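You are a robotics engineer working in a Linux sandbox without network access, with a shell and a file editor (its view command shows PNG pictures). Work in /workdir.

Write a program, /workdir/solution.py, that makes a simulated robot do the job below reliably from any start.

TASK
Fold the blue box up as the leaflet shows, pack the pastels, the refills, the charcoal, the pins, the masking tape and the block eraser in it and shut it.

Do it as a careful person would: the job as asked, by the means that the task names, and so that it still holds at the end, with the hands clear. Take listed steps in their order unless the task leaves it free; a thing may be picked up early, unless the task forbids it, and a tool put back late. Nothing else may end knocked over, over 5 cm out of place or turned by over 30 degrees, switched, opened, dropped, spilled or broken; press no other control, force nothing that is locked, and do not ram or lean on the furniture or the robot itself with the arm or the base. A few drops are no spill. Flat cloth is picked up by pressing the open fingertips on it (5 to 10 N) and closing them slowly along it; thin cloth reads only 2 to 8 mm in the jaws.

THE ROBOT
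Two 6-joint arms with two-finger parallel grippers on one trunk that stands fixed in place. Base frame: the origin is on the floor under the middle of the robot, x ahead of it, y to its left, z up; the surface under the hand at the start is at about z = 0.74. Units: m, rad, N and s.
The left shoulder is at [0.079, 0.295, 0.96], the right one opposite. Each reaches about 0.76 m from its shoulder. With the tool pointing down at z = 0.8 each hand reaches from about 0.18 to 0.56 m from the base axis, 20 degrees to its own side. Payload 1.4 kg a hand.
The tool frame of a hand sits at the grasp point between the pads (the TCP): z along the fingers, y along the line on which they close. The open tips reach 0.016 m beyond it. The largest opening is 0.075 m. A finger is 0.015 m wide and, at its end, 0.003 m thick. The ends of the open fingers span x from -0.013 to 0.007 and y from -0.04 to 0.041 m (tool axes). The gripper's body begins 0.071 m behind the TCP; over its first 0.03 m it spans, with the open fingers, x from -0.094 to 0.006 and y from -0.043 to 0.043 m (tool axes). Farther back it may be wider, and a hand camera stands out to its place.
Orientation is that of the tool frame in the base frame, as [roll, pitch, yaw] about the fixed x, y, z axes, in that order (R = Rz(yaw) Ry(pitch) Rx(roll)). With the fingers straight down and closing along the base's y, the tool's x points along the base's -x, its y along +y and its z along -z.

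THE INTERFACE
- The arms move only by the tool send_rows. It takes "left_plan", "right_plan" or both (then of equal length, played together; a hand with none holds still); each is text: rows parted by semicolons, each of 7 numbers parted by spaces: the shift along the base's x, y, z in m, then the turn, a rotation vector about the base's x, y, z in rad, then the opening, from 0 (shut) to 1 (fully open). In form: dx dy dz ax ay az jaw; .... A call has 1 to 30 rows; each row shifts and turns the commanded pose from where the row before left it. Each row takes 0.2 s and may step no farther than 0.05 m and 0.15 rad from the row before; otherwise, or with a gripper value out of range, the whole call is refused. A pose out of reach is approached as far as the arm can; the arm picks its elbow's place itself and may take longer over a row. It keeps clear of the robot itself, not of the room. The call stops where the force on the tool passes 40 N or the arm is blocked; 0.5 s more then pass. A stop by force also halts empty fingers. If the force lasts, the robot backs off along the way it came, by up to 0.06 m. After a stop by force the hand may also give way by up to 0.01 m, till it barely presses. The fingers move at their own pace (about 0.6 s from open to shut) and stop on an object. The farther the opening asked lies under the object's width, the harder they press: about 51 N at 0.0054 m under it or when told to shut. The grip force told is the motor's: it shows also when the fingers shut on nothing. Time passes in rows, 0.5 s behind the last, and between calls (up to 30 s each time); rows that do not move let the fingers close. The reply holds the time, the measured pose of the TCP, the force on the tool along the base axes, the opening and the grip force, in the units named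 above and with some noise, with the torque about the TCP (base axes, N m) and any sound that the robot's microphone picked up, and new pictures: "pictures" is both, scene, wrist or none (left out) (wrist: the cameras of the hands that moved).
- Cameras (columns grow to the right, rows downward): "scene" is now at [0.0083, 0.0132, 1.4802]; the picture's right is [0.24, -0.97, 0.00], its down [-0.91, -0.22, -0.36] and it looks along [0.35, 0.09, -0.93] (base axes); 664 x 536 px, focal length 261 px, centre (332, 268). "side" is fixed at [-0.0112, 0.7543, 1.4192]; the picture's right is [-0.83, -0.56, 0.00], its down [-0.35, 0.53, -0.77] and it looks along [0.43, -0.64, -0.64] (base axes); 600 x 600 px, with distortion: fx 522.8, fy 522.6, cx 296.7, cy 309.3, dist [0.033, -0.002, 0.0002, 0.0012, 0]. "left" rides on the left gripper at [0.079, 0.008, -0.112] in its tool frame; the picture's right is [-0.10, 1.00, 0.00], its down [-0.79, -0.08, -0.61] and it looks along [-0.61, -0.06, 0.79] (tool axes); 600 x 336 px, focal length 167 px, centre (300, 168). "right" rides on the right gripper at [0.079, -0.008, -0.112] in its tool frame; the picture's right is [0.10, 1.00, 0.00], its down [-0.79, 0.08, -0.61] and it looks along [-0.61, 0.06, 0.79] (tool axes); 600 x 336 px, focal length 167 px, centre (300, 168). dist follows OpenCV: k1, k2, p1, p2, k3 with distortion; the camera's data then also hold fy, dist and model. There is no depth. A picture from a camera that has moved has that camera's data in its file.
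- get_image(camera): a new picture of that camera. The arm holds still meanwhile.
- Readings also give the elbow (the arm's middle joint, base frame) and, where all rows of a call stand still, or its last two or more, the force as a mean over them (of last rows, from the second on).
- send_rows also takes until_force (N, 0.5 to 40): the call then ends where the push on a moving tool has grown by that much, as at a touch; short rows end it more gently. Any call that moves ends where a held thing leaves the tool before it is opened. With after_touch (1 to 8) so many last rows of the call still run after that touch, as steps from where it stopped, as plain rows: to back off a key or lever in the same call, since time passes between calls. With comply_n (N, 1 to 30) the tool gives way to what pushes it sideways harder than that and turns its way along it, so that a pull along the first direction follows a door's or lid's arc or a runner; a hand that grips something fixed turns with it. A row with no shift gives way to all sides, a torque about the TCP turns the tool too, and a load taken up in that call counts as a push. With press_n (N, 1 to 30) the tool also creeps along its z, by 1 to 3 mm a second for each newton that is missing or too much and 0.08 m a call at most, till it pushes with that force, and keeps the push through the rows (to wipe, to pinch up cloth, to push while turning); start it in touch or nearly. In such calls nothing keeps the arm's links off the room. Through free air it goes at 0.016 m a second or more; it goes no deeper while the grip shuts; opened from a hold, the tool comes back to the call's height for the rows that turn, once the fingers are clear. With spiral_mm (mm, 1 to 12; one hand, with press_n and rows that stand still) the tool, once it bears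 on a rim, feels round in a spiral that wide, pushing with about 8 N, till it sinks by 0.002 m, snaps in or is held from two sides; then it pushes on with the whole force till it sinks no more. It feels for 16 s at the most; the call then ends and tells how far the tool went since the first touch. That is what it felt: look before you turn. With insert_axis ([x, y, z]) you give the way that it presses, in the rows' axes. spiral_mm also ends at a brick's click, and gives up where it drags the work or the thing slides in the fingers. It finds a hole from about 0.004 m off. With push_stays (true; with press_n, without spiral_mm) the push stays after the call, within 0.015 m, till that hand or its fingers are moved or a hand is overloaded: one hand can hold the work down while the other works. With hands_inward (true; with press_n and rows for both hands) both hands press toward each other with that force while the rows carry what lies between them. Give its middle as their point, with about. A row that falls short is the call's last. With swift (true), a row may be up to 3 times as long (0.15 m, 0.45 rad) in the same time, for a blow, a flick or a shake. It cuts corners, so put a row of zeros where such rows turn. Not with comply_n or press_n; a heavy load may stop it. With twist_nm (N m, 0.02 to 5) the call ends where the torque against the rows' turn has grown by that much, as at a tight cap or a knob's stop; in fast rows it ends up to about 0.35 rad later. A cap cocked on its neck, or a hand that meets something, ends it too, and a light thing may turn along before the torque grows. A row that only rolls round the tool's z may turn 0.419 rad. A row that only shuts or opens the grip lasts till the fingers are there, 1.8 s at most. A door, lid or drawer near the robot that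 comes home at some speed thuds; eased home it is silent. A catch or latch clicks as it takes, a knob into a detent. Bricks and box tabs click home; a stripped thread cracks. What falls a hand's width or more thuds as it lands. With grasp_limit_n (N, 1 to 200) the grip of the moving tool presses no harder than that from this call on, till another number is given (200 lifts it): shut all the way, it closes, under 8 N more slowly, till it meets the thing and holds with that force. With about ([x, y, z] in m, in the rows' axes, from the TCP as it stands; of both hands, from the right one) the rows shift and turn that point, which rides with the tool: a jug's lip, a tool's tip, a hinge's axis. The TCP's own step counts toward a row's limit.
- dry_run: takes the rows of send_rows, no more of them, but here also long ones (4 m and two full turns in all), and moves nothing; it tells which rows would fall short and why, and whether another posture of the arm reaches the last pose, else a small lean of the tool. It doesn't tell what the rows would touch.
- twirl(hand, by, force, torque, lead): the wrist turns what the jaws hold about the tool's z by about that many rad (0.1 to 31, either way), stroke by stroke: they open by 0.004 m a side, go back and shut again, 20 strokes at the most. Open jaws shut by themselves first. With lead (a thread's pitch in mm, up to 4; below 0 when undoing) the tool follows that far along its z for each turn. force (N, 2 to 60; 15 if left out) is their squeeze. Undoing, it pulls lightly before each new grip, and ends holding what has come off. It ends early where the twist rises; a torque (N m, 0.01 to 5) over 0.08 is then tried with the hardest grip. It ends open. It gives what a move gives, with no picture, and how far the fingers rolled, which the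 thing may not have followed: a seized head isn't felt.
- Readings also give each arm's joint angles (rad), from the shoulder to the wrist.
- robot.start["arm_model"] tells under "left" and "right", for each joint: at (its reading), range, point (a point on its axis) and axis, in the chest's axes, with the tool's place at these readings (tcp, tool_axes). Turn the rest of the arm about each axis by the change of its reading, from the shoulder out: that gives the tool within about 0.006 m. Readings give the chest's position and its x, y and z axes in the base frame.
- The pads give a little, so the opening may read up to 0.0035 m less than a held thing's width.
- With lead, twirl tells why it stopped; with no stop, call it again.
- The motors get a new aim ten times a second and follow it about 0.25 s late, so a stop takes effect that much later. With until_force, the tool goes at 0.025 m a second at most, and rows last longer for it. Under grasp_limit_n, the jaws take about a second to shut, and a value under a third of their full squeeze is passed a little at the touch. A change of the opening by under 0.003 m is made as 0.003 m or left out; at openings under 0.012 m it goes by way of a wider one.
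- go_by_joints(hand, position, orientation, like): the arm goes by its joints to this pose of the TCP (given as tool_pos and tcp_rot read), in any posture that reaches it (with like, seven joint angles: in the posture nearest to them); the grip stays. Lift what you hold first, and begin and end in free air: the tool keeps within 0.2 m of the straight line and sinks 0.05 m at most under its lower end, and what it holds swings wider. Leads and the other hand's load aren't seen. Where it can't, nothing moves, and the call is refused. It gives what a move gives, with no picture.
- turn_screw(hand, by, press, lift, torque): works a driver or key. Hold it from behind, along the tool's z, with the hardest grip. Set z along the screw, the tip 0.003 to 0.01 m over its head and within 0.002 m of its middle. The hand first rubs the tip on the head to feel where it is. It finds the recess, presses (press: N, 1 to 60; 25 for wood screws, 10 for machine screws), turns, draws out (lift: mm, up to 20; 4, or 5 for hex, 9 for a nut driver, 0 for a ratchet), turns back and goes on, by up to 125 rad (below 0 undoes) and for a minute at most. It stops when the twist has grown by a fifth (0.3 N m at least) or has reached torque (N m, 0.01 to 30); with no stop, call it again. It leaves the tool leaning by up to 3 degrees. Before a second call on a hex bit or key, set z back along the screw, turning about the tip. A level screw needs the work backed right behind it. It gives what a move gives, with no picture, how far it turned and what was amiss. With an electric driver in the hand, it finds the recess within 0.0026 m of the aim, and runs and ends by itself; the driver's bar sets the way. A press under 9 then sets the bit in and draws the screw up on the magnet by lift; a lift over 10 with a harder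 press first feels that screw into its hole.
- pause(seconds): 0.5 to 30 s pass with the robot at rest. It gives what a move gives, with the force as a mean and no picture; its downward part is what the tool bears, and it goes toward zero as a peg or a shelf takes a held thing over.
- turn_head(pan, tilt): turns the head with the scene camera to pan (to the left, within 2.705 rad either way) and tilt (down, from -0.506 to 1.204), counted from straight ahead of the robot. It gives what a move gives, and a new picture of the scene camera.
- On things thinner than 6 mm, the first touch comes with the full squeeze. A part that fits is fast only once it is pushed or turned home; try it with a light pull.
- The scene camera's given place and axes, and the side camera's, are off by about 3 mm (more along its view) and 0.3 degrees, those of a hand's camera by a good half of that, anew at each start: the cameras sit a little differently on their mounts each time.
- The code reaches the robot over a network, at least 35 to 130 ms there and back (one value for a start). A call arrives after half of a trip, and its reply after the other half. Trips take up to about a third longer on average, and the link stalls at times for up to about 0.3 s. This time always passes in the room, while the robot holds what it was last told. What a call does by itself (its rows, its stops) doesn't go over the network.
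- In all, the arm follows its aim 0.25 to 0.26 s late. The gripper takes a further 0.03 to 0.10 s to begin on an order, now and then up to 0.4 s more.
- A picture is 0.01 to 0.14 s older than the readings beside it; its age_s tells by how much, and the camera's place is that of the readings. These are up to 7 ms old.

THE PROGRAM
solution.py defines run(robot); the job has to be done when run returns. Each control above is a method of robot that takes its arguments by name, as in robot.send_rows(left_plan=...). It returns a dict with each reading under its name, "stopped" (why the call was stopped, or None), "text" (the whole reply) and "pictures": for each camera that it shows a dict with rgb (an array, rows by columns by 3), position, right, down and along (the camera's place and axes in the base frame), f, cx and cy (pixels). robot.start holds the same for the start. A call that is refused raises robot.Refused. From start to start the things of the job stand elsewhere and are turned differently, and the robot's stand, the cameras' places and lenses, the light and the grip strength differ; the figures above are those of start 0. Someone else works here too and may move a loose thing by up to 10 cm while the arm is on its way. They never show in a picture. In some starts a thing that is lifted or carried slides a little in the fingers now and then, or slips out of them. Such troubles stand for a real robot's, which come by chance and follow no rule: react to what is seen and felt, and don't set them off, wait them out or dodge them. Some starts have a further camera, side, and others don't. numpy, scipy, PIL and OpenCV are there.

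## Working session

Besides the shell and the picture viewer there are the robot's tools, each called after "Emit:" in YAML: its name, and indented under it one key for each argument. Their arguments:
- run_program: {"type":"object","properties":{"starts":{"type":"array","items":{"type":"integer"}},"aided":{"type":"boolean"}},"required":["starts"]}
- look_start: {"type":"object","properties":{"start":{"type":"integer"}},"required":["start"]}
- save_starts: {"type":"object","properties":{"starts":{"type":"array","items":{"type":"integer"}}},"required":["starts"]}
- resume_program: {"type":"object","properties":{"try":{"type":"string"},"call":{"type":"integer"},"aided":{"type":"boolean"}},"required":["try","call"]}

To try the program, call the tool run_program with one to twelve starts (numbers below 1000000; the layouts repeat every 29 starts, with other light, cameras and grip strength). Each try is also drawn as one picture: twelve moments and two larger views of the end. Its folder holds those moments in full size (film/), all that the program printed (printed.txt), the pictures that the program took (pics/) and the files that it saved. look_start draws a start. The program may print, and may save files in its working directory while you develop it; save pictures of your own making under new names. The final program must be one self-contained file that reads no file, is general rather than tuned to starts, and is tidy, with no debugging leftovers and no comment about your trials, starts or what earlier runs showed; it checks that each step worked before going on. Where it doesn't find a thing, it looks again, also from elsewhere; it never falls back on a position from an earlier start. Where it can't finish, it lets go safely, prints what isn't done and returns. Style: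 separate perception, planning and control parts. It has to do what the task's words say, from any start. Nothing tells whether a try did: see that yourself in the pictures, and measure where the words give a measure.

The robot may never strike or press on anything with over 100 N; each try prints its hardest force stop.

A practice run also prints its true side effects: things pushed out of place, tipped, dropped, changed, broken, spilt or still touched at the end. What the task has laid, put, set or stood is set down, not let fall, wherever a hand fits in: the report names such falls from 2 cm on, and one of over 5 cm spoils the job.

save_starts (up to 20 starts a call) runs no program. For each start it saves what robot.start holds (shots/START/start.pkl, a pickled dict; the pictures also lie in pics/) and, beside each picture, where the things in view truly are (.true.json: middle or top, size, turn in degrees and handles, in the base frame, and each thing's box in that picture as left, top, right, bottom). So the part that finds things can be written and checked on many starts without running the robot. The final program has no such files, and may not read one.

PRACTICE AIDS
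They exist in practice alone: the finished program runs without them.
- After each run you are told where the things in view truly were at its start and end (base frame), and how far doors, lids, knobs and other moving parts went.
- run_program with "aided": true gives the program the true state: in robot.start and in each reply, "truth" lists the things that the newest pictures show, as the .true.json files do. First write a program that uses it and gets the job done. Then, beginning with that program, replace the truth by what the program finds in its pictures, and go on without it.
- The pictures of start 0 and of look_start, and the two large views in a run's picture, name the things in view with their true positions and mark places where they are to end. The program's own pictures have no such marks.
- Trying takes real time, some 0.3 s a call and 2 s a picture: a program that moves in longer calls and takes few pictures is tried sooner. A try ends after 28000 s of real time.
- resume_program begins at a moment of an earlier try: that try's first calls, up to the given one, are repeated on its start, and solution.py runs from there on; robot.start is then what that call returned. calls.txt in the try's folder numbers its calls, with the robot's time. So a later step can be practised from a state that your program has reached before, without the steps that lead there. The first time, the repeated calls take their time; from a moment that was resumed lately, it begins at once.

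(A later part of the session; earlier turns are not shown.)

```bash
cd /workdir; cat src/h_skills.py
```

```text
# ======================================================================================
# Skills
# ======================================================================================

def drag(cell, grip, goal):
    """Draw the flat blank over the table, in short strokes, since the fingers slip on it."""
    cell.travel({hand: above.on(cell.box) for hand, above in zip(HANDS, grip.pair(HOVER))})
    cell.look("left")
    for hand, pressing in zip(HANDS, grip.pair()):
        cell.place(hand, pressing.shifted(z=7))
        cell.touch(hand, pressing)
    for _ in range(8):
        far = length(goal.corners() - cell.box.corners()).max()
        if far < 10:
            break
        aim, paths = cell.box.toward(goal, min(1.3, 75 / far)), {}
        cell.go_both([grip.pair(10)], dwell=1)
        cell.go_both([grip.pair(), grip.pair(press=6)], step=4)
        for hand, pressing in zip(HANDS, grip.pair(press=6)):
            start, end = pressing.on(cell.box), pressing.on(aim)
            way = apply(end.pose, TIP) - apply(start.pose, TIP)
            force = start.force + 3.5 * way / max(length(way), 1)
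            paths[hand] = [pressing.on(cell.box.toward(aim, share))._replace(force=force)
                           for share in (0.02, 0.5, 1)] + [end, end.shifted(z=12)]
        cell.rig.move(paths, step=12)
        reached = cell.box.toward(aim, 0.66)
        cell.belief.expect_place((reached.x, reached.y, reached.yaw), 8)
        cell.go_both([grip.pair(HOVER)], dwell=1)
        cell.look("left", reaches=(24, 14, 7, 3))
    cell.go_both([grip.pair(HOVER + 20)])


def slide(cell, grip, goal):
    """Move the box over the table by one of its walls."""
    hand = grip.hand
    cell.approach(hand, grip.pose(HOVER, 48))
    cell.place(hand, grip.pose(gap=48))
    if cell.shut(hand, grip.pose(), 25) > 14:
        raise Trouble("the wall is not between the fingers")
    path = [grip.pose().shifted(z=3).on(cell.box.toward(goal, share)) for share in np.linspace(0, 1, 6)]
    cell.rig.move({hand: path + [grip.pose().on(goal)]}, step=14, turn=0.05, dwell=1)
    cell.belief.expect_place((goal.x, goal.y, goal.yaw), 5)
    cell.release(hand, grip.pose(gap=40), grip.pose(HOVER + 15, 40))
    cell.look(hand)


def prepare(cell, ways, shapes=(), spots=(), press=23):
    """Choose a way, slide the box if there is no room for any, and hold it down."""
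    least = 75 if cell.packed else -60 if cell.box.angles["front"] > 10 else -np.inf
    spots = [spot for spot in spots if spot[1] > least]
    if cell.setbacks > 1:       # what has failed twice is better done another way
        chance = np.random.default_rng(cell.setbacks)
        ways = [replace(way, cost=way.cost + chance.uniform(0, 10)) for way in ways]
        chance.shuffle(spots)
    for moves in range(4):
        plan = cell.planner.arrange(ways, shapes, spots, press, moves)
        if not plan.grip:
            break
        (drag if isinstance(plan.grip, Drag) else slide)(cell, plan.grip, plan.box)
    if plan.room < 0:
        raise Trouble("the arms have no room for it")
    if plan.hold:
        cell.hold_down(OTHER[plan.way.hand], plan.hold)
    return plan.way


def shapes_with(cell, *changes):
    return [cell.box.angles] + [cell.box.folded(change).angles for change in changes]


def pinch_up(cell, name):
    way = prepare(cell, pinches(name, cell.box.angles))
    hand = way.hand
    cell.approach(hand, way.above())
    cell.place(hand, way.lowered(16), way.lowered(9))
    cell.touch(hand, way.lowered(CARD))
    cell.go(hand, way.lowered(CARD, way.PRESS), step=4)
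    gap = cell.shut(hand, way.shut(), 15)
    inset = way.inset(cell.tool(hand), gap)
    cell.go(hand, *way.rolling(inset, gap), turn=0.14)
    cell.go(hand, *way.leaving(inset, gap, cell.rig.arms[hand].gap), sudden=True, grasp_limit_n=200)
    cell.belief.expect_angles({name: 15}, 8)


def sweep_over(cell, name, peak, seconds):
    if name in SIDES:
        spots = lattice((0, -40, 40), (50, -50, 0, 100, -100, 150))
    elif name == "flap":
        spots = lattice((0, -35, 35), (150, 100, 180))
    else:
        spots = lattice((0, -40, 40), (140, 100, 240, 50))
    way = prepare(cell, sweeps(name, cell.box.angles[name], peak),
                  shapes_with(cell, {name: 90}, {name: peak}), spots)
    hand = way.hand
    cell.approach(hand, way.above())
    cell.place(hand, way.beside(14, 3))
    cell.go(hand, way.beside(8, 0), way.at_angle(way.angle), dwell=1)
    extra = 0
    for angles in way.stages():
        cell.go(hand, *(way.urged(angle, extra) for angle in angles), dwell=1)
        if "wing" in name and angles[-1] < 100:     # pushed so far from where it is held, the box gives way
            cell.belief.expect_angles({name: 80}, 10)
            cell.look(hand, 6, ranges={name: (30, 120, 10)})
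            cell.go(hand, way.urged(angles[-1], extra), dwell=1)
        for _ in range(3):      # a finger that lags would slide down to the crease
            lag = way.lag(cell.tool(hand), angles[-1])
            if lag > 4:
                extra = min(extra + 0.3 * lag, 7)
                cell.go(hand, way.urged(angles[-1], extra), dwell=1)
    if seconds:
        cell.go(hand, way.urged(peak, extra), dwell=5 * seconds - 4)
    cell.go(hand, *way.leaving())
    cell.belief.expect_angles({name: 0.57 * peak}, 8)


def turn_ear(cell, name, peak):
    side, end = np.sign(PANELS[name].hinge)
    spots = lattice((0, -50 * side, 50 * side), (40, 100, 150, 200) if end < 0 else (-40, -100, 170, 220))
    way = prepare(cell, ear_turns(name, cell.box.angles, peak),
                  shapes_with(cell, *({name: angle} for angle in (45, 90, 120, peak))), spots, 20)
    hand = way.hand
    cell.approach(hand, way.around(HOVER))
    cell.place(hand, way.around())
    cell.shut(hand, way.pose(way.first, 0), 40)
    cell.go(hand, *way.turning(way.first, peak), dwell=20)
    cell.go(hand, *way.turning(peak, 90))
    cell.release(hand, way.pose(90, 22), way.pose(90, 22, HOVER))
    cell.belief.expect_angles({name: 0.57 * peak}, 8)


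STRIP_HOLDS = lattice((0, -40, 40), (35, 50, 62))      # on the floor, which else would tip up


def strip_angles(cell):
    return tuple(cell.box.angles[name] for name in STRIP)


def crack_strip(cell):
    way = prepare(cell, cracks(strip_angles(cell)), shapes_with(cell), STRIP_HOLDS)
    hand, approach, over = way.hand, way.approach(), (16, 8, 104)
    cell.approach(hand, approach[0])
    cell.place(hand, approach[1])
    cell.go(hand, *approach[2:], step=12, dwell=1)
    if not 0.7 < cell.shut(hand, way.along(way.taken, way.HELD), 200) < 6:
        raise Trouble("the inner wall is not between the fingers")
    cell.go(hand, *way.bending(way.taken, over, way.HELD, 250), dwell=5)
    cell.go(hand, *way.bending(over, way.FLATTENED, way.HELD + 2, -100))
    cell.go(hand, *way.regripping(), step=14)
    for lap in (-9, -6.5, -4):
        cell.go(hand, way.along(way.UPRIGHT, lap, 12, -60), sudden=True, dwell=2)
        short = way.beyond(cell.tool(hand)) - lap
        if abs(short) > 1:
            cell.go(hand, way.along(way.UPRIGHT, lap - short, 12, -60), dwell=1)
        cell.shut(hand, way.along(way.UPRIGHT, lap, 0, 0), 200)
        cell.go(hand, *way.bending(way.UPRIGHT, way.LEANING, lap, 380), dwell=1)
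        if way.bend(cell.tool(hand)) > 20:
            break
        cell.go(hand, *way.bending(way.LEANING, way.UPRIGHT, lap, 0))
    else:
        raise Trouble("the wall top does not bend")
    cell.go(hand, *way.bending(way.LEANING, (45, 75, 0), lap, 300),
            *way.bending((45, 75, 0), (16, 112, 0), lap, 250), dwell=15)
    cell.go(hand, *way.bending((16, 112, 0), (76, 48, 0), lap, 30))
    cell.release(hand, *(way.along((60, 55, 0), beyond, 25).opened(37) for beyond in (lap, 55)))
    cell.belief.expect_angles(dict(zip(STRIP, (42, 50, 25))), 5)


def tuck_strip(cell):
    shapes = shapes_with(cell, *(dict(zip(STRIP, (90, angle, angle))) for angle in (45, 90)))
    way = prepare(cell, tucks(), shapes, STRIP_HOLDS, 18)
    hand = way.hand
    if is_upright(cell.box.angles):
        cell.approach(hand, way.clamp(86).opened(37))
        cell.place(hand, way.clamp(14).opened(37))
    else:
        cell.rig.clicks = 0
        cell.approach(hand, way.start().shifted(0, -10, 50))
        cell.place(hand, way.start())
        cell.go(hand, *way.raising(), step=12)
        cell.go(hand, *way.rolling(), step=12, dwell=2)
    for ease in (1, 0.3, 1.7):      # eased, the fingers slide down and draw the tabs into their slots
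        gap = cell.shut(hand, way.clamp(18), 200)
        if gap > 12.5:
            raise Trouble("the inner wall does not come home")
        eased = way.clamp(10, 18).opened(gap - ease)
        cell.go(hand, eased.shifted(z=10), eased.shifted(z=14), sudden=True, dwell=3)
        cell.sink(hand, eased)
        if cell.rig.clicks >= 2:
            break
        cell.release(hand, way.clamp(18), way.clamp(18))
    cell.release(hand, way.clamp(18).opened(37), way.clamp(86).opened(37))


def press_home(cell, v, force):
    """Press on the top of the box, which has to go down to the height of its walls."""
    way = prepare(cell, presses(v))
    cell.approach(way.hand, way.pose(HOVER + 25))
    cell.place(way.hand, way.pose(68))
    cell.sink(way.hand, way.pose(50, 6))
    cell.sink(way.hand, way.pose(press=force))
    height = apply(cell.tool(way.hand), TIP)[2]
    cell.go(way.hand, way.pose(68), way.pose(HOVER + 25), step=20)
    if height > 58:
        raise Trouble("something is in the way")


def hold_front_wall(cell, way, moment=0):
    cell.approach("right", way.holding(HOVER + 12, 35))
    cell.place("right", way.holding(gap=35))
    if not 4 < cell.shut("right", way.holding(), 200) < 14:
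        raise Trouble("the front wall is not between the fingers")
    cell.hold("right", way.holding(force=(0, -8), moment=moment))


def lift_lid(cell):
    way = prepare(cell, lid_ways(LidLift, cell.box.angles, (25, 15, 35)))
    hold_front_wall(cell, way, 500)
    cell.approach("left", way.pose(way.back, 75, 30))
    cell.place("left", way.pose(way.back, gap=30))
    cell.shut("left", way.pose(way.back), 25)
    cell.go("left", *(way.pose(back, lift=1.3) for back in np.linspace(way.back, 50, 8)[1:]), dwell=3)
    cell.go("left", *map(way.pose, (41, 32, 24)))
    cell.release("left", way.pose(24, gap=30), way.pose(24, 65, 30))
    cell.belief.expect_angles({"back": 14, "flap": way.flap - 3}, 8)


def push_lid_up(cell):
    way = prepare(cell, lid_ways(LidPush, cell.box.angles, (25, 15)))
    hold_front_wall(cell, way, 300)
    cell.approach("left", way.keys()[0])
    cell.place("left", way.pose(way.back, 40))
    cell.go("left", *(way.pose(back, push=1.3) for back in np.linspace(way.back, 94, 10)), dwell=15)
    cell.go("left", *map(way.pose, (80, 65, 50)), way.pose(48, 34), way.keys()[-1])
    cell.belief.expect_angles({"back": 39}, 8)


def close_lid(cell):
    way = prepare(cell, lid_ways(LidClose, cell.box.angles, (0, 10)))
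    hold_front_wall(cell, way)
    cell.approach("left", way.start())
    cell.place("left", way.spanning(way.back, way.lid, out=12))
    cell.holds.clear()
    cell.go_both(way.raising(), step=15)
    cell.go_both(way.handing_over(), dwell=1)
    cell.go_both(way.lowering(), step=10, dwell=1)
    cell.place("right", *way.withdrawing())
    cell.belief.expect_angles({"back": 88, "lid": way.AJAR, "flap": way.flap}, 4)
    cell.look("right", 6, ranges={"lid": (36, 84, 8)})
    if cell.box.angles["lid"] < way.AJAR - 16:
        raise Trouble("the lid has met something")
    way = replace(way, flap=cell.box.angles["flap"])
    cell.go_both([way.ready()], dwell=1)
    for hand in HANDS:
        cell.rig.settle(hand)
    cell.go_both(way.tucking(), step=8, dwell=1)
    cell.go_both(way.pressing(), step=10, dwell=1)
    cell.go_both([(way.spanning(90, 90).shifted(0, 15, 30).opened(OPEN), way.pointing((-110, 90)))])
    cell.belief.expect_angles({"back": 89, "lid": 91, "flap": 88}, 5)


def come_over(cell, item, sure):
    """Bring a hand right over an item.  Returns the way to stow it, with the grasp where the item lies."""
    for _ in range(3):
        ways = cell.planner.stows(item, cell.spots)
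        if not ways:
            raise Trouble(f"no hand gets at the {item.name}")
        way, planned = prepare(cell, ways), cell.spots[item]
        cell.park(OTHER[way.hand])
        cell.travel({way.hand: replace(way.grasp, spot=planned).above().on(cell.box)})
        if not cell.see_item(cell.view(way.hand), item, planned) and not sure:
            break
        if max(offset(item, cell.spots[item], planned)) < 15:
            return replace(way, grasp=replace(way.grasp, spot=cell.spots[item]))
    raise Trouble(f"no sign of the {item.name}")


def fetch(cell, item, grasp, sure):
    """Take an item up.  Returns the gap of the fingers on it."""
    hand, around = grasp.hand, grasp.pose(grasp.spare)
    cell.place(hand, around.shifted(z=HOVER - 20), around.shifted(z=20))
    if item in cell.loose and not sure:
        seen = locate_item(cell.view(hand), item, cell.ground, cell.loose[item])
        if seen is not None and (abs(invert(cell.loose[item]) @ seen)[:2, 3] > (16, grasp.spare / 2 + 2)).any():
            raise Trouble(f"the {item.name} is no longer between the fingers")
    cell.go(hand, around, step=8, dwell=1)
    if apply(cell.tool(hand), TIP)[2] > apply(around.pose, TIP)[2] + 5:
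        raise Trouble("a finger has landed on something")
    cell.go(hand, grasp.pose(4), dwell=1)
    cell.go(hand, grasp.pose(4).opened(0), sudden=True, dwell=5, grasp_limit_n=15)
    gap = cell.rig.arms[hand].gap
    if not item.size[2] - 5 < gap < grasp.width + 6:
        raise Trouble(f"the fingers have no proper hold of the {item.name}")
    cell.go(hand, grasp.pose(4).opened(0).shifted(z=HOVER), step=18, carrying=True)
    return gap


def set_down(cell, hand, waypoint, gap):
    """Lower what the fingers hold at this gap, and let go of it."""
    held = waypoint.opened(0)
    cell.place(hand, held.shifted(z=HOVER - 15), held.shifted(z=24), step=18, carrying=True)
    if cell.rig.arms[hand].gap < gap - 6:
        raise Slipped("the fingers are empty")
    cell.go(hand, held, step=6, dwell=2)
    cell.release(hand, waypoint)
    cell.go(hand, waypoint.shifted(z=25), waypoint.shifted(z=HOVER - 12), waypoint.shifted(z=HOVER).opened(OPEN),
            step=18, dwell=2)


def stow(cell, item, sure):
    """Sure: its spot has been seen twice, so glare in the hand's camera is no reason to stop."""
    way = come_over(cell, item, sure)
    hand, arm = way.hand, cell.rig.arms[way.hand]
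    if item in cell.packed and is_stowed(item, cell.packed[item], cell.packed):
        return
    gap = fetch(cell, item, way.grasp, sure)
    try:
        cell.approach(hand, way.pose(HOVER).opened(0), carrying=True)
        set_down(cell, hand, way.pose(), gap)
    except Trouble:
        if arm.opening == 0 and arm.gap > gap - 6:
            cell.travel({hand: way.grasp.pose(7).shifted(z=HOVER).opened(0).on(cell.box)})
            set_down(cell, hand, way.grasp.pose(7), gap)
        raise
    if not cell.see_item(cell.look(hand), item, item.home):
        raise Trouble(f"no sign of the {item.name}")
```

```bash
cd /workdir; cat src/g_workcell.py
```

```text
class Lost(Trouble):
    """The box is not where it was last seen."""


class Unfinished(Exception):
    """The job cannot go on."""


class Workcell:
    """Ties looking, planning and moving together.  Its waypoints are in the box frame."""

    def __init__(self, robot):
        self.rig = Rig(robot)
        self.belief = self.rig.belief
        self.ground = None
        self.hand_cameras = {}      # in the tool frame, each with its pixels that the fingers leave free
        self.holds = {}             # the waypoint with which a hand holds the box
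        self.loose = {}             # where the items outside the box were last seen, in the base frame
        self.packed = {}            # and those inside, in the box frame
        self.first_sight = {}       # of each item: the picture, and its spot there
        self.setbacks = 0           # how many attempts in a row were broken off

    @property
    def box(self):
        return self.belief.box

    @property
    def planner(self):
        return Planner(self.belief, self.ground)

    def tool(self, hand):
        return invert(self.box.pose) @ self.rig.tool(hand)

    @property
    def spots(self):
        return {**{item: invert(self.box.pose) @ spot for item, spot in self.loose.items()}, **self.packed}

    # ---- moving

    def go(self, hand, *waypoints, **options):
        """A hand that holds the box meanwhile leans against what the other one pushes."""
        paths = {hand: [waypoint.on(self.box) for waypoint in waypoints]}
        for holder, hold in self.holds.items():
            paths.setdefault(holder, [
                hold._replace(pose=self.rig.aim(holder), force=hold.force - waypoint.force * [0.8, 0.8, 0])
                for waypoint in paths[hand]])
        self.rig.move(paths, **options)

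    def go_both(self, pairs, **options):
        self.rig.move({hand: [waypoint.on(self.box) for waypoint in path]
                       for hand, path in zip(HANDS, zip(*pairs))}, **options)

    def place(self, hand, *waypoints, **options):
        """Go through free air and come to rest right on the last waypoint."""
        self.go(hand, *waypoints, dwell=1, **options)
        self.rig.settle(hand)

    def touch(self, hand, waypoint):
        """Feel for the surface under a waypoint, which tells how high the fingertips truly are."""
        arm, height = self.rig.arms[hand], TABLE + apply(waypoint.pose, waypoint.at)[2]
        for _ in range(3):
            self.go(hand, waypoint.shifted(z=-5), step=5, dwell=1)
            short = apply(self.rig.tool(hand), waypoint.at)[2] - (height - 5)
            self.belief.absorb_touch(hand, arm.angles, waypoint.at, height - 0.25 * max(short, 0))
            arm.goal = None
            if short > 2:
                break

    def shut(self, hand, waypoint, force):
        """The gap at which the fingers come to rest."""
        arm = self.rig.arms[hand]
        self.go(hand, waypoint, sudden=True, dwell=4, grasp_limit_n=force)
        before = np.inf
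        while 12 < arm.gap < before - 0.7:
            before = arm.gap
            self.go(hand, waypoint, dwell=1)
        return arm.gap

    def sink(self, hand, waypoint):
        """Press down toward a waypoint, never aiming far below where the tool has got to."""
        for _ in range(6):
            above = self.tool(hand)[2, 3] - waypoint.pose[2, 3]
            self.go(hand, waypoint._replace(pose=waypoint.shifted(z=max(above - 3, 0)).pose), dwell=1)
            if above < 3:
                break

    def release(self, hand, waypoint, *onward):
        least = min(self.rig.arms[hand].gap + 7, OPEN)
        self.go(hand, *(w.opened(max(w.gap, least)) for w in (waypoint,) * 3 + onward),
                sudden=True, grasp_limit_n=200)

    def travel(self, goals, **options):
        """To these waypoints, given in the base frame, by the joints."""
        self.rig.swing({hand: self.planner.route(hand, self.rig.postures(),
                                                 self.rig.readings_for(hand, goal.pose), goal.gap)
                        for hand, goal in goals.items()}, goals, **options)

    def park(self, *hands):
        for hand in hands:
            if length(difference(self.rig.tool(hand), PARKED[hand].pose)[:3]) > 40:
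                self.travel({hand: PARKED[hand]})

    def approach(self, hand, waypoint, **options):
        """Bring a hand near its work and see from there how the box lies."""
        if OTHER[hand] not in self.holds:
            self.park(OTHER[hand])
        self.travel({hand: waypoint.on(self.box)}, **options)
        self.look(hand)

    def hold(self, hand, waypoint):
        self.go(hand, waypoint, step=4)
        self.holds[hand] = waypoint.on(self.box)

    def hold_down(self, hand, waypoint):
        self.approach(hand, waypoint.shifted(z=HOVER))
        self.place(hand, waypoint.shifted(z=22), waypoint.shifted(z=7), step=25)
        self.touch(hand, waypoint)
        self.hold(hand, waypoint)

    def unhold(self):
        for hand in list(self.holds):
            self.park(OTHER[hand])
            del self.holds[hand]
            here = self.rig.here(hand)
            here = here.opened(here.gap or 35)
            self.rig.move({hand: [here] * 3 + [here.shifted(z=8), here.shifted(z=HOVER - 7)]},
                          sudden=True, grasp_limit_n=200)

    def let_go(self):
        """Loosen the fingers and draw the hands out, wherever they are; apart, if they block each other."""
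        holders, self.holds = self.holds, {}
        self.setbacks += 1
        for aside in (0, 20, 35, 50):
            for hand in sorted(HANDS, key=lambda hand: hand in holders):
                here = self.rig.here(hand).opened(min(self.rig.arms[hand].gap + 18, OPEN))
                if here.pose[2, 3] < TABLE + 220:
                    out = here.shifted(*(aside * SIDE[hand] * Y - (40 - aside / 2) * here.pose[:3, 2]))
                    with suppress(Trouble):
                        self.rig.move({hand: [here] * 3 + [out, out.shifted(z=40 + aside / 2)]},
                                      step=20, sudden=True, grasp_limit_n=200)
                        self.park(hand)

    # ---- looking

    def view(self, name):
        picture = self.rig.call("get_image", camera=name)["pictures"][name]
        return View(name, picture, self.belief, self.rig.postures())

    def observe(self, views, **options):
        fit = observe_box(self.belief, views, **options)
        for arm in self.rig.arms.values():
            arm.goal = None
        return fit

    def look(self, hand, spread=3, **options):
        views = [self.view(hand)]
        self.belief.loosen(spread)
        if self.observe(views, **options).refuted:
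            self.belief.loosen(12)
            if self.observe(views, reaches=(28, 16, 8, 3)).refuted:
                raise Lost("the box is not where it was")
        return views[0]

    def head_views(self):
        self.park(*HANDS)
        for pan in (0, 0.4, -0.4):
            self.rig.call("turn_head", pan=pan, tilt=1.1)
            yield self.view("scene")

    def hand_views(self, *places):
        for place in places:
            for hand, waypoint in self.planner.overlooks(*place):
                self.park(OTHER[hand])
                self.travel({hand: waypoint})
                yield self.view(hand)

    def find_box(self, ranges=None, swing=30):
        """Search the whole table with the head camera.  Creases with a range may be at any angle in it."""
        ranges = ranges or {}
        grid = itertools.product(*(np.linspace(low, high, 4 if len(ranges) < 3 else 2)
                                   for low, high, _ in ranges.values()))
        shapes = [self.box] + [self.box.folded(dict(zip(ranges, angles))) for angles in grid if angles]
        for view in self.head_views():
            box = locate_box(view, shapes, self.box.yaw + np.arange(-swing, swing + 1, 3))
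            if box:
                self.belief.expect_place((box.x, box.y, box.yaw), 8)
                self.belief.expect_angles({name: box.angles[name] for name in ranges}, 8)
                self.observe([view], ranges=ranges)
                return view
        raise Unfinished("the box is nowhere to be seen")

    def measure(self, ranges):
        """Find the angles of some creases, and the place of the box, with the hands off it."""
        for search in (False, True):
            if search:
                self.find_box(ranges)
            views, support = [], 0
            for _, hand, waypoint in self.planner.lookouts(ranges, self.hand_cameras):
                self.park(OTHER[hand])
                self.travel({hand: waypoint})
                views.append(self.view(hand))
                self.belief.loosen(5)
                fit = self.observe(views, ranges=ranges)
                support = fit.support() * all(self.box.angles[name] < high + 9 for name, (_, high, _) in ranges.items())
                if support > 0.78 and all(fit.support(name) > 0.55 for name in ranges):
                    return
            if support > 0.6:
                return

    def note(self, item, spot):
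        self.loose.pop(item, None)
        self.packed.pop(item, None)
        if spot is not None and is_inside(invert(self.box.pose) @ spot):
            self.packed[item] = invert(self.box.pose) @ spot
        elif spot is not None:
            self.loose[item] = spot

    def is_credible(self, view, item, spot):
        """A look-alike that lay there all along is not the item."""
        earlier, first = self.first_sight.get(item, (view, spot))
        return length(spot[:2, 3] - first[:2, 3]) < 20 or has_changed(view, earlier, spot)

    def find_items(self, wanted):
        """Search the table and the box, from the head and then from the hands, till the wanted item shows."""
        places = (self.box.x, self.box.y), (400, 300), (400, -300)
        for view in itertools.chain(self.head_views(), self.hand_views(*places)):
            for item in ITEMS:
                if item == wanted or item not in self.spots and view.name == "scene":
                    spot = locate_item(view, item, self.ground, credible=partial(self.is_credible, view, item))
                    self.note(item, spot)
                    if spot is not None:
                        self.first_sight.setdefault(item, (view, spot))
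            if wanted in self.spots:
                return True
        return False

    def look_inside(self):
        """Note which items have moved in the box, and tell which don't show there."""
        items, known = ITEMS, dict(self.packed)
        for view in self.hand_views((self.box.x, self.box.y)):
            self.belief.loosen(3)
            self.observe([view])
            items = [item for item in items if not self.see_item(view, item, known.get(item, item.home))]
            if not items:
                break
        for item, spot in known.items():        # this was seen from closer by
            if item in self.packed and max(offset(item, spot, self.packed[item])) < 9:
                self.packed[item] = spot
        return items

    def see_item(self, view, item, expected):
        """Whether an item shows where it is expected, or else in the box; its spot is noted."""
        near, to_box = self.box.pose @ expected, invert(self.box.pose)
        spot = locate_item(view, item, self.ground, near,
                           lambda spot: length(spot[:2, 3] - near[:2, 3]) < 25 or is_inside(to_box @ spot))
        if spot is not None:
            self.note(item, spot)
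        return spot is not None

    def get_ready(self):
        """Find the blank and the free table, and learn how the hands lie off their readings."""
        self.rig.swing({hand: [self.rig.readings_for(hand, PARKED[hand].pose)] for hand in HANDS}, PARKED)
        self.belief.expect_place((450, -50, 0), 100)
        self.ground = survey_ground(self.find_box(swing=75), self.box)
        for number, (u, v, height, tilt, turn) in enumerate(
                [(-20, 132, 120, 15, 0), (-60, 108, 80, 30, 40), (10, 144, 70, 20, -35)]):
            goals = {}
            for hand in HANDS:
                point = apply(self.box.pose, [u, 40 + v * SIDE[hand], height])
                aimed = hand_at(point, self.belief.chains[hand].bearing(point), tilt).pose
                spun = twisted(np.r_[ZERO, aimed[:3, 2] * turn * SIDE[hand] * DEG], point) @ aimed
                goals[hand] = Waypoint(spun, OPEN)
            self.rig.swing({hand: [self.rig.readings_for(hand, goals[hand].pose)] for hand in HANDS}, goals)
            views = [self.view(hand) for hand in HANDS]
            for view in views:
                angles = self.rig.arms[view.name].angles
                observe_fingers(self.belief, view, angles)
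                mount = invert(self.belief.chains[view.name].forward(angles)[0]) @ view.told.pose
                self.hand_cameras.setdefault(view.name, (replace(view.told, pose=mount), view.free))
            self.observe(views, reaches=(8, 4) if number else (25, 15, 8, 4))
```

```bash
cd /workdir; cat src/b_models.py; cat tmp/t1.py; cat d2/hooks.py
```

```text
# ======================================================================================
# Models: the arms, the box and the things to pack
# ======================================================================================

HANDS = ("left", "right")
OTHER = {"left": "right", "right": "left"}
SIDE = {"left": 1, "right": -1}
JOINTS = [0, 1, 3, 4, 5, 6]             # the six that move, of the seven that are read
TABLE = 740.0
OPEN = 75.0
DOWN = np.diag([-1.0, 1.0, -1.0])       # fingers down, hand camera toward the robot
TIP = np.array([-1.5, 0.0, 16.5])       # between the fingertips, in the tool frame
TIP_CORNER = np.array([6.0, 0.0, 16.5])  # what touches first when the fingers lean forward


class Chain:
    """Kinematics of one arm, as its motors read; for one posture or for a stack of them."""
    base = np.eye(4)

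    def __init__(self, start, hand):
        model = start["arm_model"][hand]
        chest = frame(np.array(start["chest axes"]).T, 1000 * np.array(start["chest position"]))
        self.zero = np.array(model["at"])[JOINTS]
        self.low, self.high = np.array(model["range"])[JOINTS].T
        self.points = apply(chest, 1000 * np.array(model["point"])[JOINTS])
        axes = np.array(model["axis"])[JOINTS] @ chest[:3, :3].T
        self.axes = axes / length(axes)[:, None]
        self.screws = np.zeros((6, 4, 4))
        self.screws[:, :3, :3] = np.cross(np.eye(3), self.axes[:, None])
        self.screws[:, :3, 3] = np.cross(self.points, self.axes)
        turn = rotation(rotation_vector(chest[:3, :3] @ np.array(model["tool_axes"]).T @ DOWN))
        self.tool = frame(turn @ DOWN, apply(chest, 1000 * np.array(model["tcp"])))

    def forward(self, angles):
        """The tool's pose, and a point on and the direction of each joint's axis."""
        turns = (angles - self.zero)[..., None, None]
        links = (np.eye(4) + np.sin(turns) * self.screws
                 + (1 - np.cos(turns)) * (self.screws @ self.screws))
        links[..., 0, :, :] = self.base @ links[..., 0, :, :]
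        for joint in range(1, 6):
            links[..., joint, :, :] = links[..., joint - 1, :, :] @ links[..., joint, :, :]
        points, axes = (np.einsum("...jab,jb->...ja", links[..., :3, :3], vectors)
                        for vectors in (self.points, self.axes))
        return links[..., 5, :, :] @ self.tool, points + links[..., :3, 3], axes

    def jacobian(self, angles):
        pose, points, axes = self.forward(angles)
        sweeps = np.cross(axes, pose[..., None, :3, 3] - points)
        return pose, np.concatenate([sweeps, axes], -1).swapaxes(-1, -2)

    def bearing(self, points):
        return heading(points - self.points[0])

    def solve(self, goal, angles=None, rounds=10):
        """The joint angles nearest to a pose, and by how much they miss it."""
        if angles is None:
            bearing = self.bearing(apply(goal, [-44, 0, -167]))
            angles = np.tile([0, 0.7, 1.5, 0.6, 1.57, 0], bearing.shape + (1,))
            swivel = wrap(bearing - self.bearing(self.points[3])) * DEG
            angles[..., 0] = self.zero[0] + swivel * self.axes[0, 2]
        weights = np.array([1, 1, 1, 200, 200, 200])
        for _ in range(rounds):
            pose, jacobian = self.jacobian(angles)
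            error = weights * difference(goal, pose)
            if length(error).max() < 0.02:
                break
            rows = jacobian.swapaxes(-1, -2) * weights
            step = np.linalg.solve(rows @ rows.swapaxes(-1, -2) + 20 * np.eye(6),
                                   rows @ error[..., None])[..., 0]
            step *= 0.5 / np.maximum(abs(step).max(-1, keepdims=True), 0.5)
            angles = np.clip(angles + step, self.low, self.high)
        return angles, length(error)

    def slack(self, angles):
        """The way left to a joint's stop or to the stretched elbow."""
        return np.minimum(np.minimum(angles - self.low, self.high - angles).min(-1),
                          angles[..., 2] - 0.58)


# The arm as balls.  On the hand: x, y, z and radius in the tool frame, the first four
# riding on the fingers.  On the links: shares of the joints' points, and radius.
HAND_BALLS = np.array([
    [-7, -23, -5, 13], [1, 6, 2, 6], [-4, 7, -51, 8], [-5, 15, -26, 14], [-76, 50, -66, 4],
    [-76, -50, -66, 4], [-5, 40, -68, 10], [-6, -44, -60, 11], [-63, 4, -93, 26],
    [-40, -7, -135, 32], [80, 0, -119, 30], [29, -5, -121, 14], [-52, 5, -184, 36]], float)
LINK_BALLS = np.array([
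    [0, 0, 1, 0, 0, 0, 53], [0, 0, 0, 1, 0, 0, 50], [0, 0, .33, .67, 0, 0, 39],
    [0, 0, .67, .33, 0, 0, 44], [0, 0, 0, 0, 1, 0, 47], [0, 0, 0, .5, .5, 0, 50],
    [0, .25, .75, 0, 0, 0, 55], [0, .5, .5, 0, 0, 0, 55], [0, .75, .25, 0, 0, 0, 55]])
RADII = np.r_[HAND_BALLS[:, 3], LINK_BALLS[:, 6]]
PALM = lattice(np.linspace(-94, 6, 6), np.linspace(-43, 43, 5), [-71, -101])
HAND_BODY = np.r_[PALM, lattice([30, 60, 80, 98], [-22, 0, 22], [-100, -135]),
                  lattice([-79, -44, -9], [-35, 0, 35], [-130, -165])]


def finger_points(gap, side, heights=(8, 20, 32, 44, 58, 72)):
    """Points on one finger (tool frame), at these distances from its tip."""
    return np.array([[x, side * (gap / 2 + y), TIP[2] - height] for height in heights
                     for x in (-9 - 0.45 * height, -1.5, 6) for y in (0, 3 + 0.28 * height)])


def hand_points(gap):
    return np.r_[HAND_BODY, finger_points(gap, 1), finger_points(gap, -1)]


def arm_balls(chain, angles, gap):
    pose, points, _ = chain.forward(angles)
    spread = np.outer([1, -1, 1, -1] + [0] * 9, Y) * np.asarray(gap)[..., None, None] / 2
    return np.concatenate([apply(pose, HAND_BALLS[:, :3] + spread), LINK_BALLS[:, :6] @ points], -2)


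CARD = 2.8


@dataclass(frozen=True)
class Panel:
    """A piece of the blank, in the box frame with the blank flat."""
    parent: str
    hinge: tuple        # a point on its crease
    outward: float      # heading from the crease to the opposite edge
    outline: list

    @property
    def across(self):
        return np.r_[direction(self.outward), 0]

    @property
    def axis(self):
        return np.cross(self.across, Z)

    @property
    def depth(self):
        """From the hinge point straight across to the opposite edge."""
        corners = np.array(self.outline) - self.hinge
        along, across = corners @ self.axis[:2], corners @ self.across[:2]
        return np.interp(0, *np.transpose(sorted(zip(along[across > 1], across[across > 1]))))

    @property
    def width(self):
        return np.ptp(np.array(self.outline) @ self.axis[:2])


def blank_panels():
    def mirrored(half):
        return half + [(-u, v) for u, v in half[::-1]]

    panels = {
        "floor": Panel("", (0, 0), 0, mirrored([(96.4, -74.1), (96.4, 74.1)])),
        "front": Panel("floor", (0, -74.1), -90, mirrored([(97.8, -121.2), (97.8, -74.1)])),
        "top": Panel("front", (0, -121.2), -90, mirrored([(93.6, -127.9), (93.6, -121.2)])),
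        "inner": Panel("top", (0, -127.9), -90, mirrored([
            (36, -172.6), (37.5, -175.4), (68.5, -175.4), (70, -172.6), (90.5, -172.6),
            (93.6, -127.9)])),
        "back": Panel("floor", (0, 74.1), 90, mirrored([(96.4, 74.1), (96.4, 122)])),
        "lid": Panel("back", (0, 121.2), 90, mirrored([(92.5, 121.2), (92.5, 259.2)])),
        "flap": Panel("lid", (0, 259.2), 90, mirrored([(87, 259.2), (75, 297.5)]))}
    for side, sign, outward in (("near", -1, 180), ("far", 1, 0)):
        for name, parent, hinge, way, outline in (
                (side, "floor", (96.4, 0), outward,
                 [(96.4, -71.5), (143.4, -71.5), (143.4, 71.5), (96.4, 71.5)]),
                (side + " front ear", side, (120, -70.8), -90,
                 [(99.6, -130), (131, -130), (141.5, -110.5), (141.5, -70.8), (99.6, -70.8)]),
                (side + " back ear", side, (120, 70.5), 90,
                 [(99.6, 70.5), (141.5, 70.5), (141.5, 105), (131, 125), (99.6, 125)]),
                (side + " wing", "lid", (92, 203), outward,
                 [(92, 127), (98.5, 128), (105, 132), (112, 139), (121, 151.5), (131, 169),
                  (131, 237), (92, 252)])):
            panels[name] = Panel(parent, (sign * hinge[0], hinge[1]), way,
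                                 [(sign * u, v) for u, v in outline][::sign])
    return panels


PANELS = blank_panels()
CREASES = [name for name in PANELS if name != "floor"]
SIDES = ("near", "far")
STRIP = ("front", "top", "inner")       # the three panels of the double front wall


def lineage(name):
    """The creases that carry a panel."""
    return [] if name == "floor" else [name] + lineage(PANELS[name].parent)


def panel_frames(angles):
    """For each panel the motion from the flat blank to where it is."""
    frames = {"floor": np.eye(4)}
    for name in CREASES:
        panel = PANELS[name]
        fold = np.r_[ZERO, panel.axis * angles.get(name, 0) * DEG]
        frames[name] = frames[panel.parent] @ twisted(fold, np.r_[panel.hinge, CARD / 2])
    return frames


def crease_moment(name, angle, rest):
    """The moment (N mm) that holds a crease at an angle beyond where it rests."""
    per_mm = np.interp(angle, [45, 86, 120, 160], [1.7, 1.25, 1.0, 0.9])
    return PANELS[name].width * per_mm * np.clip((angle - rest) / 25, 0, 1)


@dataclass(frozen=True)
class Box:
    x: float
    y: float
    yaw: float
    angles: dict

    @property
    def pose(self):
        return frame(about(Z, self.yaw), (self.x, self.y, TABLE))

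    def folded(self, angles):
        return replace(self, angles={**self.angles, **angles})

    def placed(self, x, y, yaw):
        return replace(self, x=x, y=y, yaw=yaw)

    def toward(self, other, share):
        return self.placed(*(a + share * (b - a) for a, b in
                             ((self.x, other.x), (self.y, other.y), (self.yaw, other.yaw))))

    def corners(self):
        """The corners of all panels, in the base frame."""
        frames = panel_frames(self.angles)
        return np.vstack([apply(self.pose @ frames[name], [(*p, 0) for p in panel.outline])
                          for name, panel in PANELS.items()])



@dataclass(frozen=True)
class Item:
    """A thing to pack.  Its spot is the pose of the middle of its underside, x along its length."""
    name: str
    size: tuple         # length, width, height
    slot: tuple         # where it goes on the floor of the box, its length along u
    colour: tuple       # against the white of the table
    pattern: str        # of its top: "print", "brand", "label", "core", "sleeve" or "plain"

    @property
    def round(self):
        return self.size[0] == self.size[1]

    @property
    def home(self):
        return frame(origin=(*self.slot, CARD))

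    @property
    def overturned(self):
        """As it may come to lie after a fall."""
        long, wide, high = self.size
        on_side = replace(self, size=(long, high, wide), pattern=self.pattern.replace("print", "brand"))
        return [on_side] * (not self.round) + [replace(self, pattern="plain")] * (self.pattern in ("print", "label"))

    def outside(self, x, y):
        """How far points lie outside its outline."""
        if self.round:
            return np.hypot(x, y) - self.size[0] / 2
        return np.maximum(abs(x) - self.size[0] / 2, abs(y) - self.size[1] / 2)

    def paint(self, x, y):
        """The light that its top gives off, which is the square of what a picture reads."""
        off, across = self.outside(x, y), y / self.size[1]
        if self.pattern == "print":     # a thin border and two lines of text
            text = 0.38 * (abs(across - 0.135) < 3.9 / self.size[1]) + 0.19 * (abs(across + 0.26) < 0.08)
            ink = 0.7 * ramp(abs(off + self.size[1] / 12), 1, 0) + text * (abs(x) < 0.375 * self.size[0])
        else:
            ink = {"brand": 0.35 * (abs(across) < 0.22) * (abs(x) < 0.35 * self.size[0]), "label": off < -3.7,
                   "core": off < -8.5, "sleeve": abs(x + 6.5) < 15, "plain": 0 * off}[self.pattern]
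        plain = np.square(self.colour)
        return plain + ink[..., None] * ((0.02 if self.pattern == "core" else 1) - plain)


# The slots leave room for the fingers, and along the walls for the lid's wings and flap.
ITEMS = [
    Item("pastels", (72, 40, 17), (-46, 26), (0.93, 0.48, 0.1), "print"),
    Item("refills", (70, 20, 16), (42, -16), (0.24, 0.56, 0.56), "print"),
    Item("charcoal", (68, 28, 16), (-42, -27), (0.14, 0.14, 0.14), "print"),
    Item("pins", (40, 40, 17), (64, 24), (0.75, 0.15, 0.13), "label"),
    Item("masking tape", (41, 41, 18), (18, 42), (0.95, 0.8, 0.18), "core"),
    Item("block eraser", (52, 22, 16), (42, -43), (1.0, 0.62, 0.77), "sleeve")]
import pickle,glob,re,numpy as np,sys
for r in sorted(glob.glob('/workdir/runs/124_*')+glob.glob('/workdir/runs/117_*')):
    tr=open(r+'/trace.txt').read(); steps=[(int(a),int(b)) for a,b in re.findall(r'#(\d+) STEP (\d+)',tr)]
    log=pickle.load(open(r+'/log.pkl','rb')); last={}; out=[]
    for e in log:
        s=max([k for n,k in steps if n<e['n']],default=-1)
        if s<8 or s>20: continue
        for nm,ab in (('left back ear','nbe'),('right back ear','fbe'),('left lid wing','nw'),('right lid wing','fw')):
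            if 'w' in ab and s<12: continue
            x=e['truth'].get('blue box '+nm,{}).get('now')
            if x is None: continue
            if nm in last and abs(x-last[nm])>1.2: out.append('%d:%s %.0f>%.0f'%(s,ab,last[nm],x))
            last[nm]=x
    st=re.findall(r'STEP 1[56].*\n.*?Stow.*?hand=(.*)',tr)
    print(r[-12:],out,[x.replace('  ','')[:46] for x in st])


# ---- development hooks
import pickle as _pk, time as _tm, traceback as _tb
_TN={'near':'left side','far':'right side','front':'front wall','top':'wall top','inner':'inner wall','back':'back wall','lid':'lid','flap':'lid flap'}
for _n,_m in(('near','left'),('far','right')): _TN.update({_n+' front ear':_m+' front ear',_n+' back ear':_m+' back ear',_n+' wing':_m+' lid wing'})
_S=dict(n=0,t=0,truth={},log=[],seen={},line=[],cell=None)
def _ab(n): return ''.join(w[0] for w in n.split()) if ' ' in n else n[:3]
def _say(*a):
    with open('trace.txt','a') as f: print('#%d'%_S['n'],*a,file=f)
_call=Rig.call
def call(s,control,**a):
    r=_call(s,control,**a); _S['n']+=1; _S['t']=r.get('time_s',_S['t']); _S['F']={h:r[h+'_ft_force'] for h in HANDS} if 'left_ft_force' in r else _S.get('F')
    if 'left_grip_force' in r: _S['G']={h:r[h+'_grip_force'] for h in HANDS}
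    if r.get('truth'): _S['truth']={t['name']:t for t in r['truth']}
    if control=='send_rows' and _S.get('F') and max(np.linalg.norm(f) for f in _S['F'].values())>33: _say('FORCE',_where(),_S['F'])
    if r.get('heard'): _say('HEARD',r['heard'])
    if r.get('stopped'): _say('STOP',_where(),r['stopped'][:100])
    if any('out of reach' in k for k in r): _say('SHORT',_where(),[(k,r[k]) for k in r if 'out of reach' in k],len(str(a.get('left_plan') or a.get('right_plan')).split(';')),'rows; apart %.0f'%apart(*(arm_balls(s.belief.chains[h],*s.postures()[h]) for h in HANDS)),[s.arms[h].angles.round(3).tolist() for h in HANDS])
    return r
Rig.call=call
def _where():
    fr=[f for f in _tb.extract_stack() if f.name in _SK]; return '%s:%d'%(fr[-1].name,fr[-1].lineno) if fr else ''
_SK='drag slide pinch_up sweep_over turn_ear crack_strip tuck_strip press_home hold_front_wall lift_lid push_lid_up close_lid prepare measure get_ready let_go unhold fetch stow pack find_items come_over set_down look_inside hand_views head_views'.split()
def _tru(n): return _S['truth'].get('blue box '+_TN[n],{}).get('now')
def _cmp(cell,names):
    b=cell.box; t=_S['truth'].get('blue box'); o='box %.0f,%.0f,%.0f'%(b.x,b.y,b.yaw)
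    if t: o+=' (err %.1f,%.1f,%.1f%s)'%(b.x-t['centre'][0]*1e3,b.y-t['centre'][1]*1e3,wrap(b.yaw-t['yaw'],180),' tilt %d'%t['tilt'] if t.get('tilt') else '')
    for n in CREASES:
        x=_tru(n)
        if n in names or x is not None and abs(x-b.angles[n])>5: o+=' %s%s=%.0f'%('' if n in names else '!',_ab(n),b.angles[n])+('' if x is None else '/%.0f'%x)
    return o
_view=Workcell.view
def view(s,name):
    pic=s.rig.call('get_image',camera=name)['pictures'][name]; v=View(name,pic,s.belief,s.rig.postures()); v.rec=dict(name=name,pic=pic,post=s.rig.postures(),n=_S['n'],truth=_S['truth'],tag=_where(),mean=s.belief.mean.copy()); _S['log'].append(v.rec); return v
Workcell.view=view
_obs=Workcell.observe
def observe(s,views,**o):
    pre=(s.belief.mean.copy(),s.belief.cover.astype(np.float64)); fit=_obs(s,views,**o); R=o.get('ranges') or {}
    views[-1].rec.update(pre=pre,opts=o,count=len(views),fit=fit.values,post_mean=s.belief.mean.copy())
    _say('  see',_where(),'+'.join(v.name[0] for v in views),'%d/%d'%(fit.found.sum(),len(fit.found)),_cmp(s,R),' '.join('s%.2f'%fit.support(n) for n in R)); return fit
Workcell.observe=observe
_arr=Planner.arrange
def arrange(s,ways,*a,**k):
    p=_arr(s,ways,*a,**k); w=p.way
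    _say(type(ways[0]).__name__,getattr(ways[0],'name',''),'room %.0f'%p.room,w and ' '.join('%s=%s'%(k,v if k=='hand' else round(float(v))) for k,v in vars(w).items() if k in('hand','offset','sense','tilt','first','roll','peak','turn','cost')),w and hasattr(w,'grasp') and 'grasp %.0f t%.0f r%.0f s%.0f'%(w.grasp.turn,w.grasp.tilt,w.grasp.roll,w.grasp.spare) or '','' if not p.hold else 'hold %.0f,%.0f'%tuple(apply(p.hold.pose,TIP_CORNER)[:2]),'' if not p.grip else '-> %.0f,%.0f,%.0f by %s'%(p.box.x,p.box.y,p.box.yaw,type(p.grip).__name__)); return p
Planner.arrange=arrange
def _dump(o):
    if type(o).__name__ in('Workcell','Rig','Arm','Chain','Belief','Ground','Camera','Box'): return('@',type(o).__name__,_dump({k:({} if k=='first_sight' else v) for k,v in o.__dict__.items() if k!='robot'}))
    if type(o).__name__=='Waypoint': return('@w',tuple(o))
    if isinstance(o,dict): return{('@i'+k.name if isinstance(k,Item) else k):_dump(v) for k,v in o.items()}
    if type(o) in(list,tuple): return type(o)(_dump(v) for v in o)
    return o
def _load(o):
    if isinstance(o,tuple) and o and isinstance(o[0],str) and o[0]=='@w': return Waypoint(*o[1])
    if isinstance(o,tuple) and o and isinstance(o[0],str) and o[0]=='@': x=object.__new__(globals()[o[1]]); x.__dict__.update(_load(o[2])); return x
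    if isinstance(o,dict): return{({'@i'+i.name:i for i in ITEMS}.get(k,k)):_load(v) for k,v in o.items()}
    if type(o) in(list,tuple): return type(o)(_load(v) for v in o)
    return o
_STATES={}
def _mark(cell): _STATES[_S['n']]=_pk.dumps((_S['step'],_dump(cell)))
_att=attempt
def attempt(cell,ranges,skill,*a):
    _mark(cell); n0=_S['n']
    def wrapped(cell,*a):
        try: skill(cell,*a)
        except Trouble as e: _say('TROUBLE',type(e).__name__,str(e)[:80]); _S['line'].append('[%s %s]'%(type(e).__name__,str(e)[:60])); raise
    r=_att(cell,ranges,wrapped,*a)
    _say('=> @%d'%n0,skill.__name__,a,_cmp(cell,ranges))
    _S['line'].append(skill.__name__[:2]+':'+','.join('%.0f'%cell.box.angles[n]+('' if _tru(n) is None or abs(_tru(n)-cell.box.angles[n])<3 else '/%.0f'%_tru(n)) for n in ranges))
    if AID: cell.belief.expect_angles({n:_tru(n) for n in CREASES if _tru(n) is not None and abs(_tru(n)-cell.box.angles[n])>4},1.5)
    return r
_go=Rig.move
def move(s,paths,**o):
    n=len(list(paths.values())[0])
    if FINE and n>FINE and _where().split(':')[0] in WATCH:
        for k in range(0,n,FINE): move(s,{h:p[k:k+FINE] for h,p in paths.items()},**{**o,'dwell':o.get('dwell',0)*(k+FINE>=n)})
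        return
    try: _go(s,paths,**o)
    finally:
        w=_where(); cell=_S['cell']; F=_S['F']
        if w.split(':')[0] in WATCH:
            for cam in CAMS:
                cam={'w':list(paths)[0],'o':OTHER[list(paths)[0]]}.get(cam,cam); _S['log'].append(dict(name=cam,pic=s.call('get_image',camera=cam)['pictures'][cam],n=_S['n'],truth=_S['truth'],tag=w,watch=1))
            t=_S['truth']; b=t.get('blue box'); to=invert(cell.box.pose); out=''
            for h in paths:
                a=s.arms[h]; out+=' |%s '%h[0]+' '.join('%.0f,%.0f,%.1f'%tuple(apply(to@s.tool(h),[-1.5,k*a.gap/2,16.5])) for k in((1,-1) if a.gap>2 else (0,)))+' g%.1f G%.0f'%(a.gap,_S['G'][h])+' F%.0f,%.0f,%.0f'%tuple(F[h])
            if b: out+=' |box %.0f,%.0f,%.0f y%.0f t%.0f'%(*np.array(b['centre'])*1e3,b['yaw'],b.get('tilt',0))
            ch={n:_tru(n) for n in CREASES if _tru(n) is not None and abs(_tru(n)-_S['seen'].get(n,0))>0.9}; _S['seen'].update(ch)
            for i in ITEMS:
                x=t.get(i.name); x=x and '%.0f,%.0f,%.0f y%.0f t%.0f'%(*np.array(x['centre'])*1e3,x['yaw'],x.get('tilt',0))
                if x and x!=_S['seen'].setdefault(i.name,x): _S['seen'][i.name]=x; out+=' %s %s'%(i.name[:3],x)
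            _say('    ',w,out,' '.join('%s=%.0f'%(_ab(n),x) for n,x in ch.items()))
Rig.move=move
_ls=Arm.learn_sag
def learn_sag(s,t):
    _S.setdefault('sag',[]).append((s.hand,_S['n'],_where(),s.angles.copy(),s.commanded.copy(),s.expected.copy(),s.aimed.copy(),s.sag.copy(),s.wanted.copy(),s.wrench.copy())); _ls(s,t)
Arm.learn_sag=learn_sag
_lag=Sweep.lag
def lag(s,t,a):
    r=_lag(s,t,a)
    if r>4 or a==s.peak and _S.get('lagn')!=_S['n']: _say('  lag',s.name,'%.0f: %.1f'%(a,r)); _S['lagn']=_S['n']
    return r
Sweep.lag=lag
FINE=0; AID=False; WATCH=(); CAMS=('w',); RESUME=None; UNTIL=99; SKIP=()
def run(robot):
    global RESUME
    t0=_tm.process_time(); first=0
    if isinstance(RESUME,list):
        def _d(r):
            c=_load(_pk.loads(_pk.load(open('/workdir/runs/%s/states.pkl'%r[0],'rb'))[r[1]])[1])
            return sum(abs(c.rig.arms[h].angles-np.array(robot.start[h+'_joint angles'])[JOINTS]).sum() for h in HANDS)
        RESUME=min(RESUME,key=_d)
    try:
        if RESUME:
            first,d=_pk.loads(_pk.load(open('/workdir/runs/%s/states.pkl'%RESUME[0],'rb'))[RESUME[1]]); cell=_S['cell']=_load(d); cell.rig.robot=robot; _S['n']=RESUME[1]
            for h in HANDS:
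                a=cell.rig.arms[h]; a.chain=cell.belief.chains[h]
                if a.commanded.shape==(6,): a.commanded=a.chain.forward(a.commanded)[0]
            cell.rig.belief=cell.belief; cell.__dict__.setdefault('loose',{}); cell.__dict__.setdefault('setbacks',0); cell.__dict__.setdefault('packed',{}); cell.__dict__.setdefault('first_sight',{})
            if len(RESUME)>2: first=RESUME[2]
        else: cell=_S['cell']=Workcell(robot); cell.get_ready()
        for k,st in enumerate(STEPS):
            if k<first or k>UNTIL or k in SKIP: continue
            _S['step']=k; _say('STEP',k,st[0]); _S['line'].append('| %d@%d'%(k,_S['n'])); _mark(cell)
            if not carry_out(cell,*st[1:]): _S['line'].append('FAILED'); break
        else: _S['step']=min(UNTIL,k)+1; _mark(cell); _S['line'].append('| END@%d'%_S['n'])
        cell.park(*HANDS)
    except (Trouble,Unfinished) as e: _S['line'].append('STOPPED %r'%e); cell.let_go()
    except Exception: print(_tb.format_exc()[-900:])
    finally:
        print(' '.join(_S['line']),'t=%.0f cpu=%.0f'%(_S['t'],_tm.process_time()-t0)); _pk.dump(_STATES,open('states.pkl','wb')); _pk.dump(_S['log'],open('log.pkl','wb')); _pk.dump(_S.get('sag'),open('sag.pkl','wb'))
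_abt=Belief.absorb_touch
def absorb_touch(s,hand,angles,at,height):
    a=apply(s.tool_pose(hand,angles),at)[2]-height; _abt(s,hand,angles,at,height); _say('  touch',_where(),hand[0],'%.1f -> %.1f'%(a,apply(s.tool_pose(hand,angles),at)[2]-height),'mount',s.mean[s.PARTS[hand]][-6:-3].round(1),'F %.0f'%_S['F'][hand][2])
Belief.absorb_touch=absorb_touch

AID_ITEMS=False
def _spot(name):
    t=_S['truth'].get(name)
    return None if not t else frame(about(Z,t['yaw']),np.array(t['centre'])*1e3-t['size'][2]*500*Z)
_li=locate_item
def locate_item(view,item,*a,**k):
    got=_li(view,item,*a,**k); true=_spot(item.name); cell=_S['cell']; t=_S['truth'].get(item.name) or {}
    view.rec.setdefault('items',[]).append((item.name,[x for x in a if isinstance(x,np.ndarray)],got)); view.rec['box']=cell.belief.mean[Belief.BOX].copy()
    if view.name!='scene' or item not in cell.loose or got is None or length(got[:2,3]-cell.loose[item][:2,3])>8:
        r=invert(cell.box.pose)@got if got is not None else None
        _say('  item',view.name[0],item.name,'none' if got is None else '%.0f,%.0f,%.0f y%.0f'%(*got[:3,3],heading(got[:2,0]))+(' in %.0f,%.0f y%.0f'%(*r[:2,3],wrap(heading(r[:2,0]),180)) if is_inside(r) else ''),'' if true is None else 'true %.0f,%.0f,%.0f y%.0f t%.0f'%(*true[:3,3],t['yaw'],t.get('tilt',0)))
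    return true if AID_ITEMS else got
_stow=stow
def stow(cell,item,sure):
    _mark(cell); n0=_S['n']
    try: _stow(cell,item,sure)
    except Trouble as e: _say('TROUBLE',type(e).__name__,str(e)[:80]); _S['line'].append('[%s %s]'%(type(e).__name__,str(e)[:60])); raise
    s=cell.packed.get(item); o='out' if s is None else '%+.0f%+.0f y%.0f'%(*(s[:2,3]-item.slot),offset(item,s,item.home)[1])
    _say('=> @%d'%n0,'stow',item.name,o); _S['line'].append(item.name[:3]+':'+o)
_sink=Workcell.sink
def sink(s,hand,w):
    _sink(s,hand,w); _say('  sink',_where(),'tip %.0f,%.0f,%.1f'%tuple(apply(s.tool(hand),TIP)),'F %.0f G %.0f g %.1f'%(_S['F'][hand][2],_S['G'][hand],s.rig.arms[hand].gap),'top=%s inn=%s lid=%s'%(_tru('top'),_tru('inner'),_tru('lid')))
Workcell.sink=sink
```

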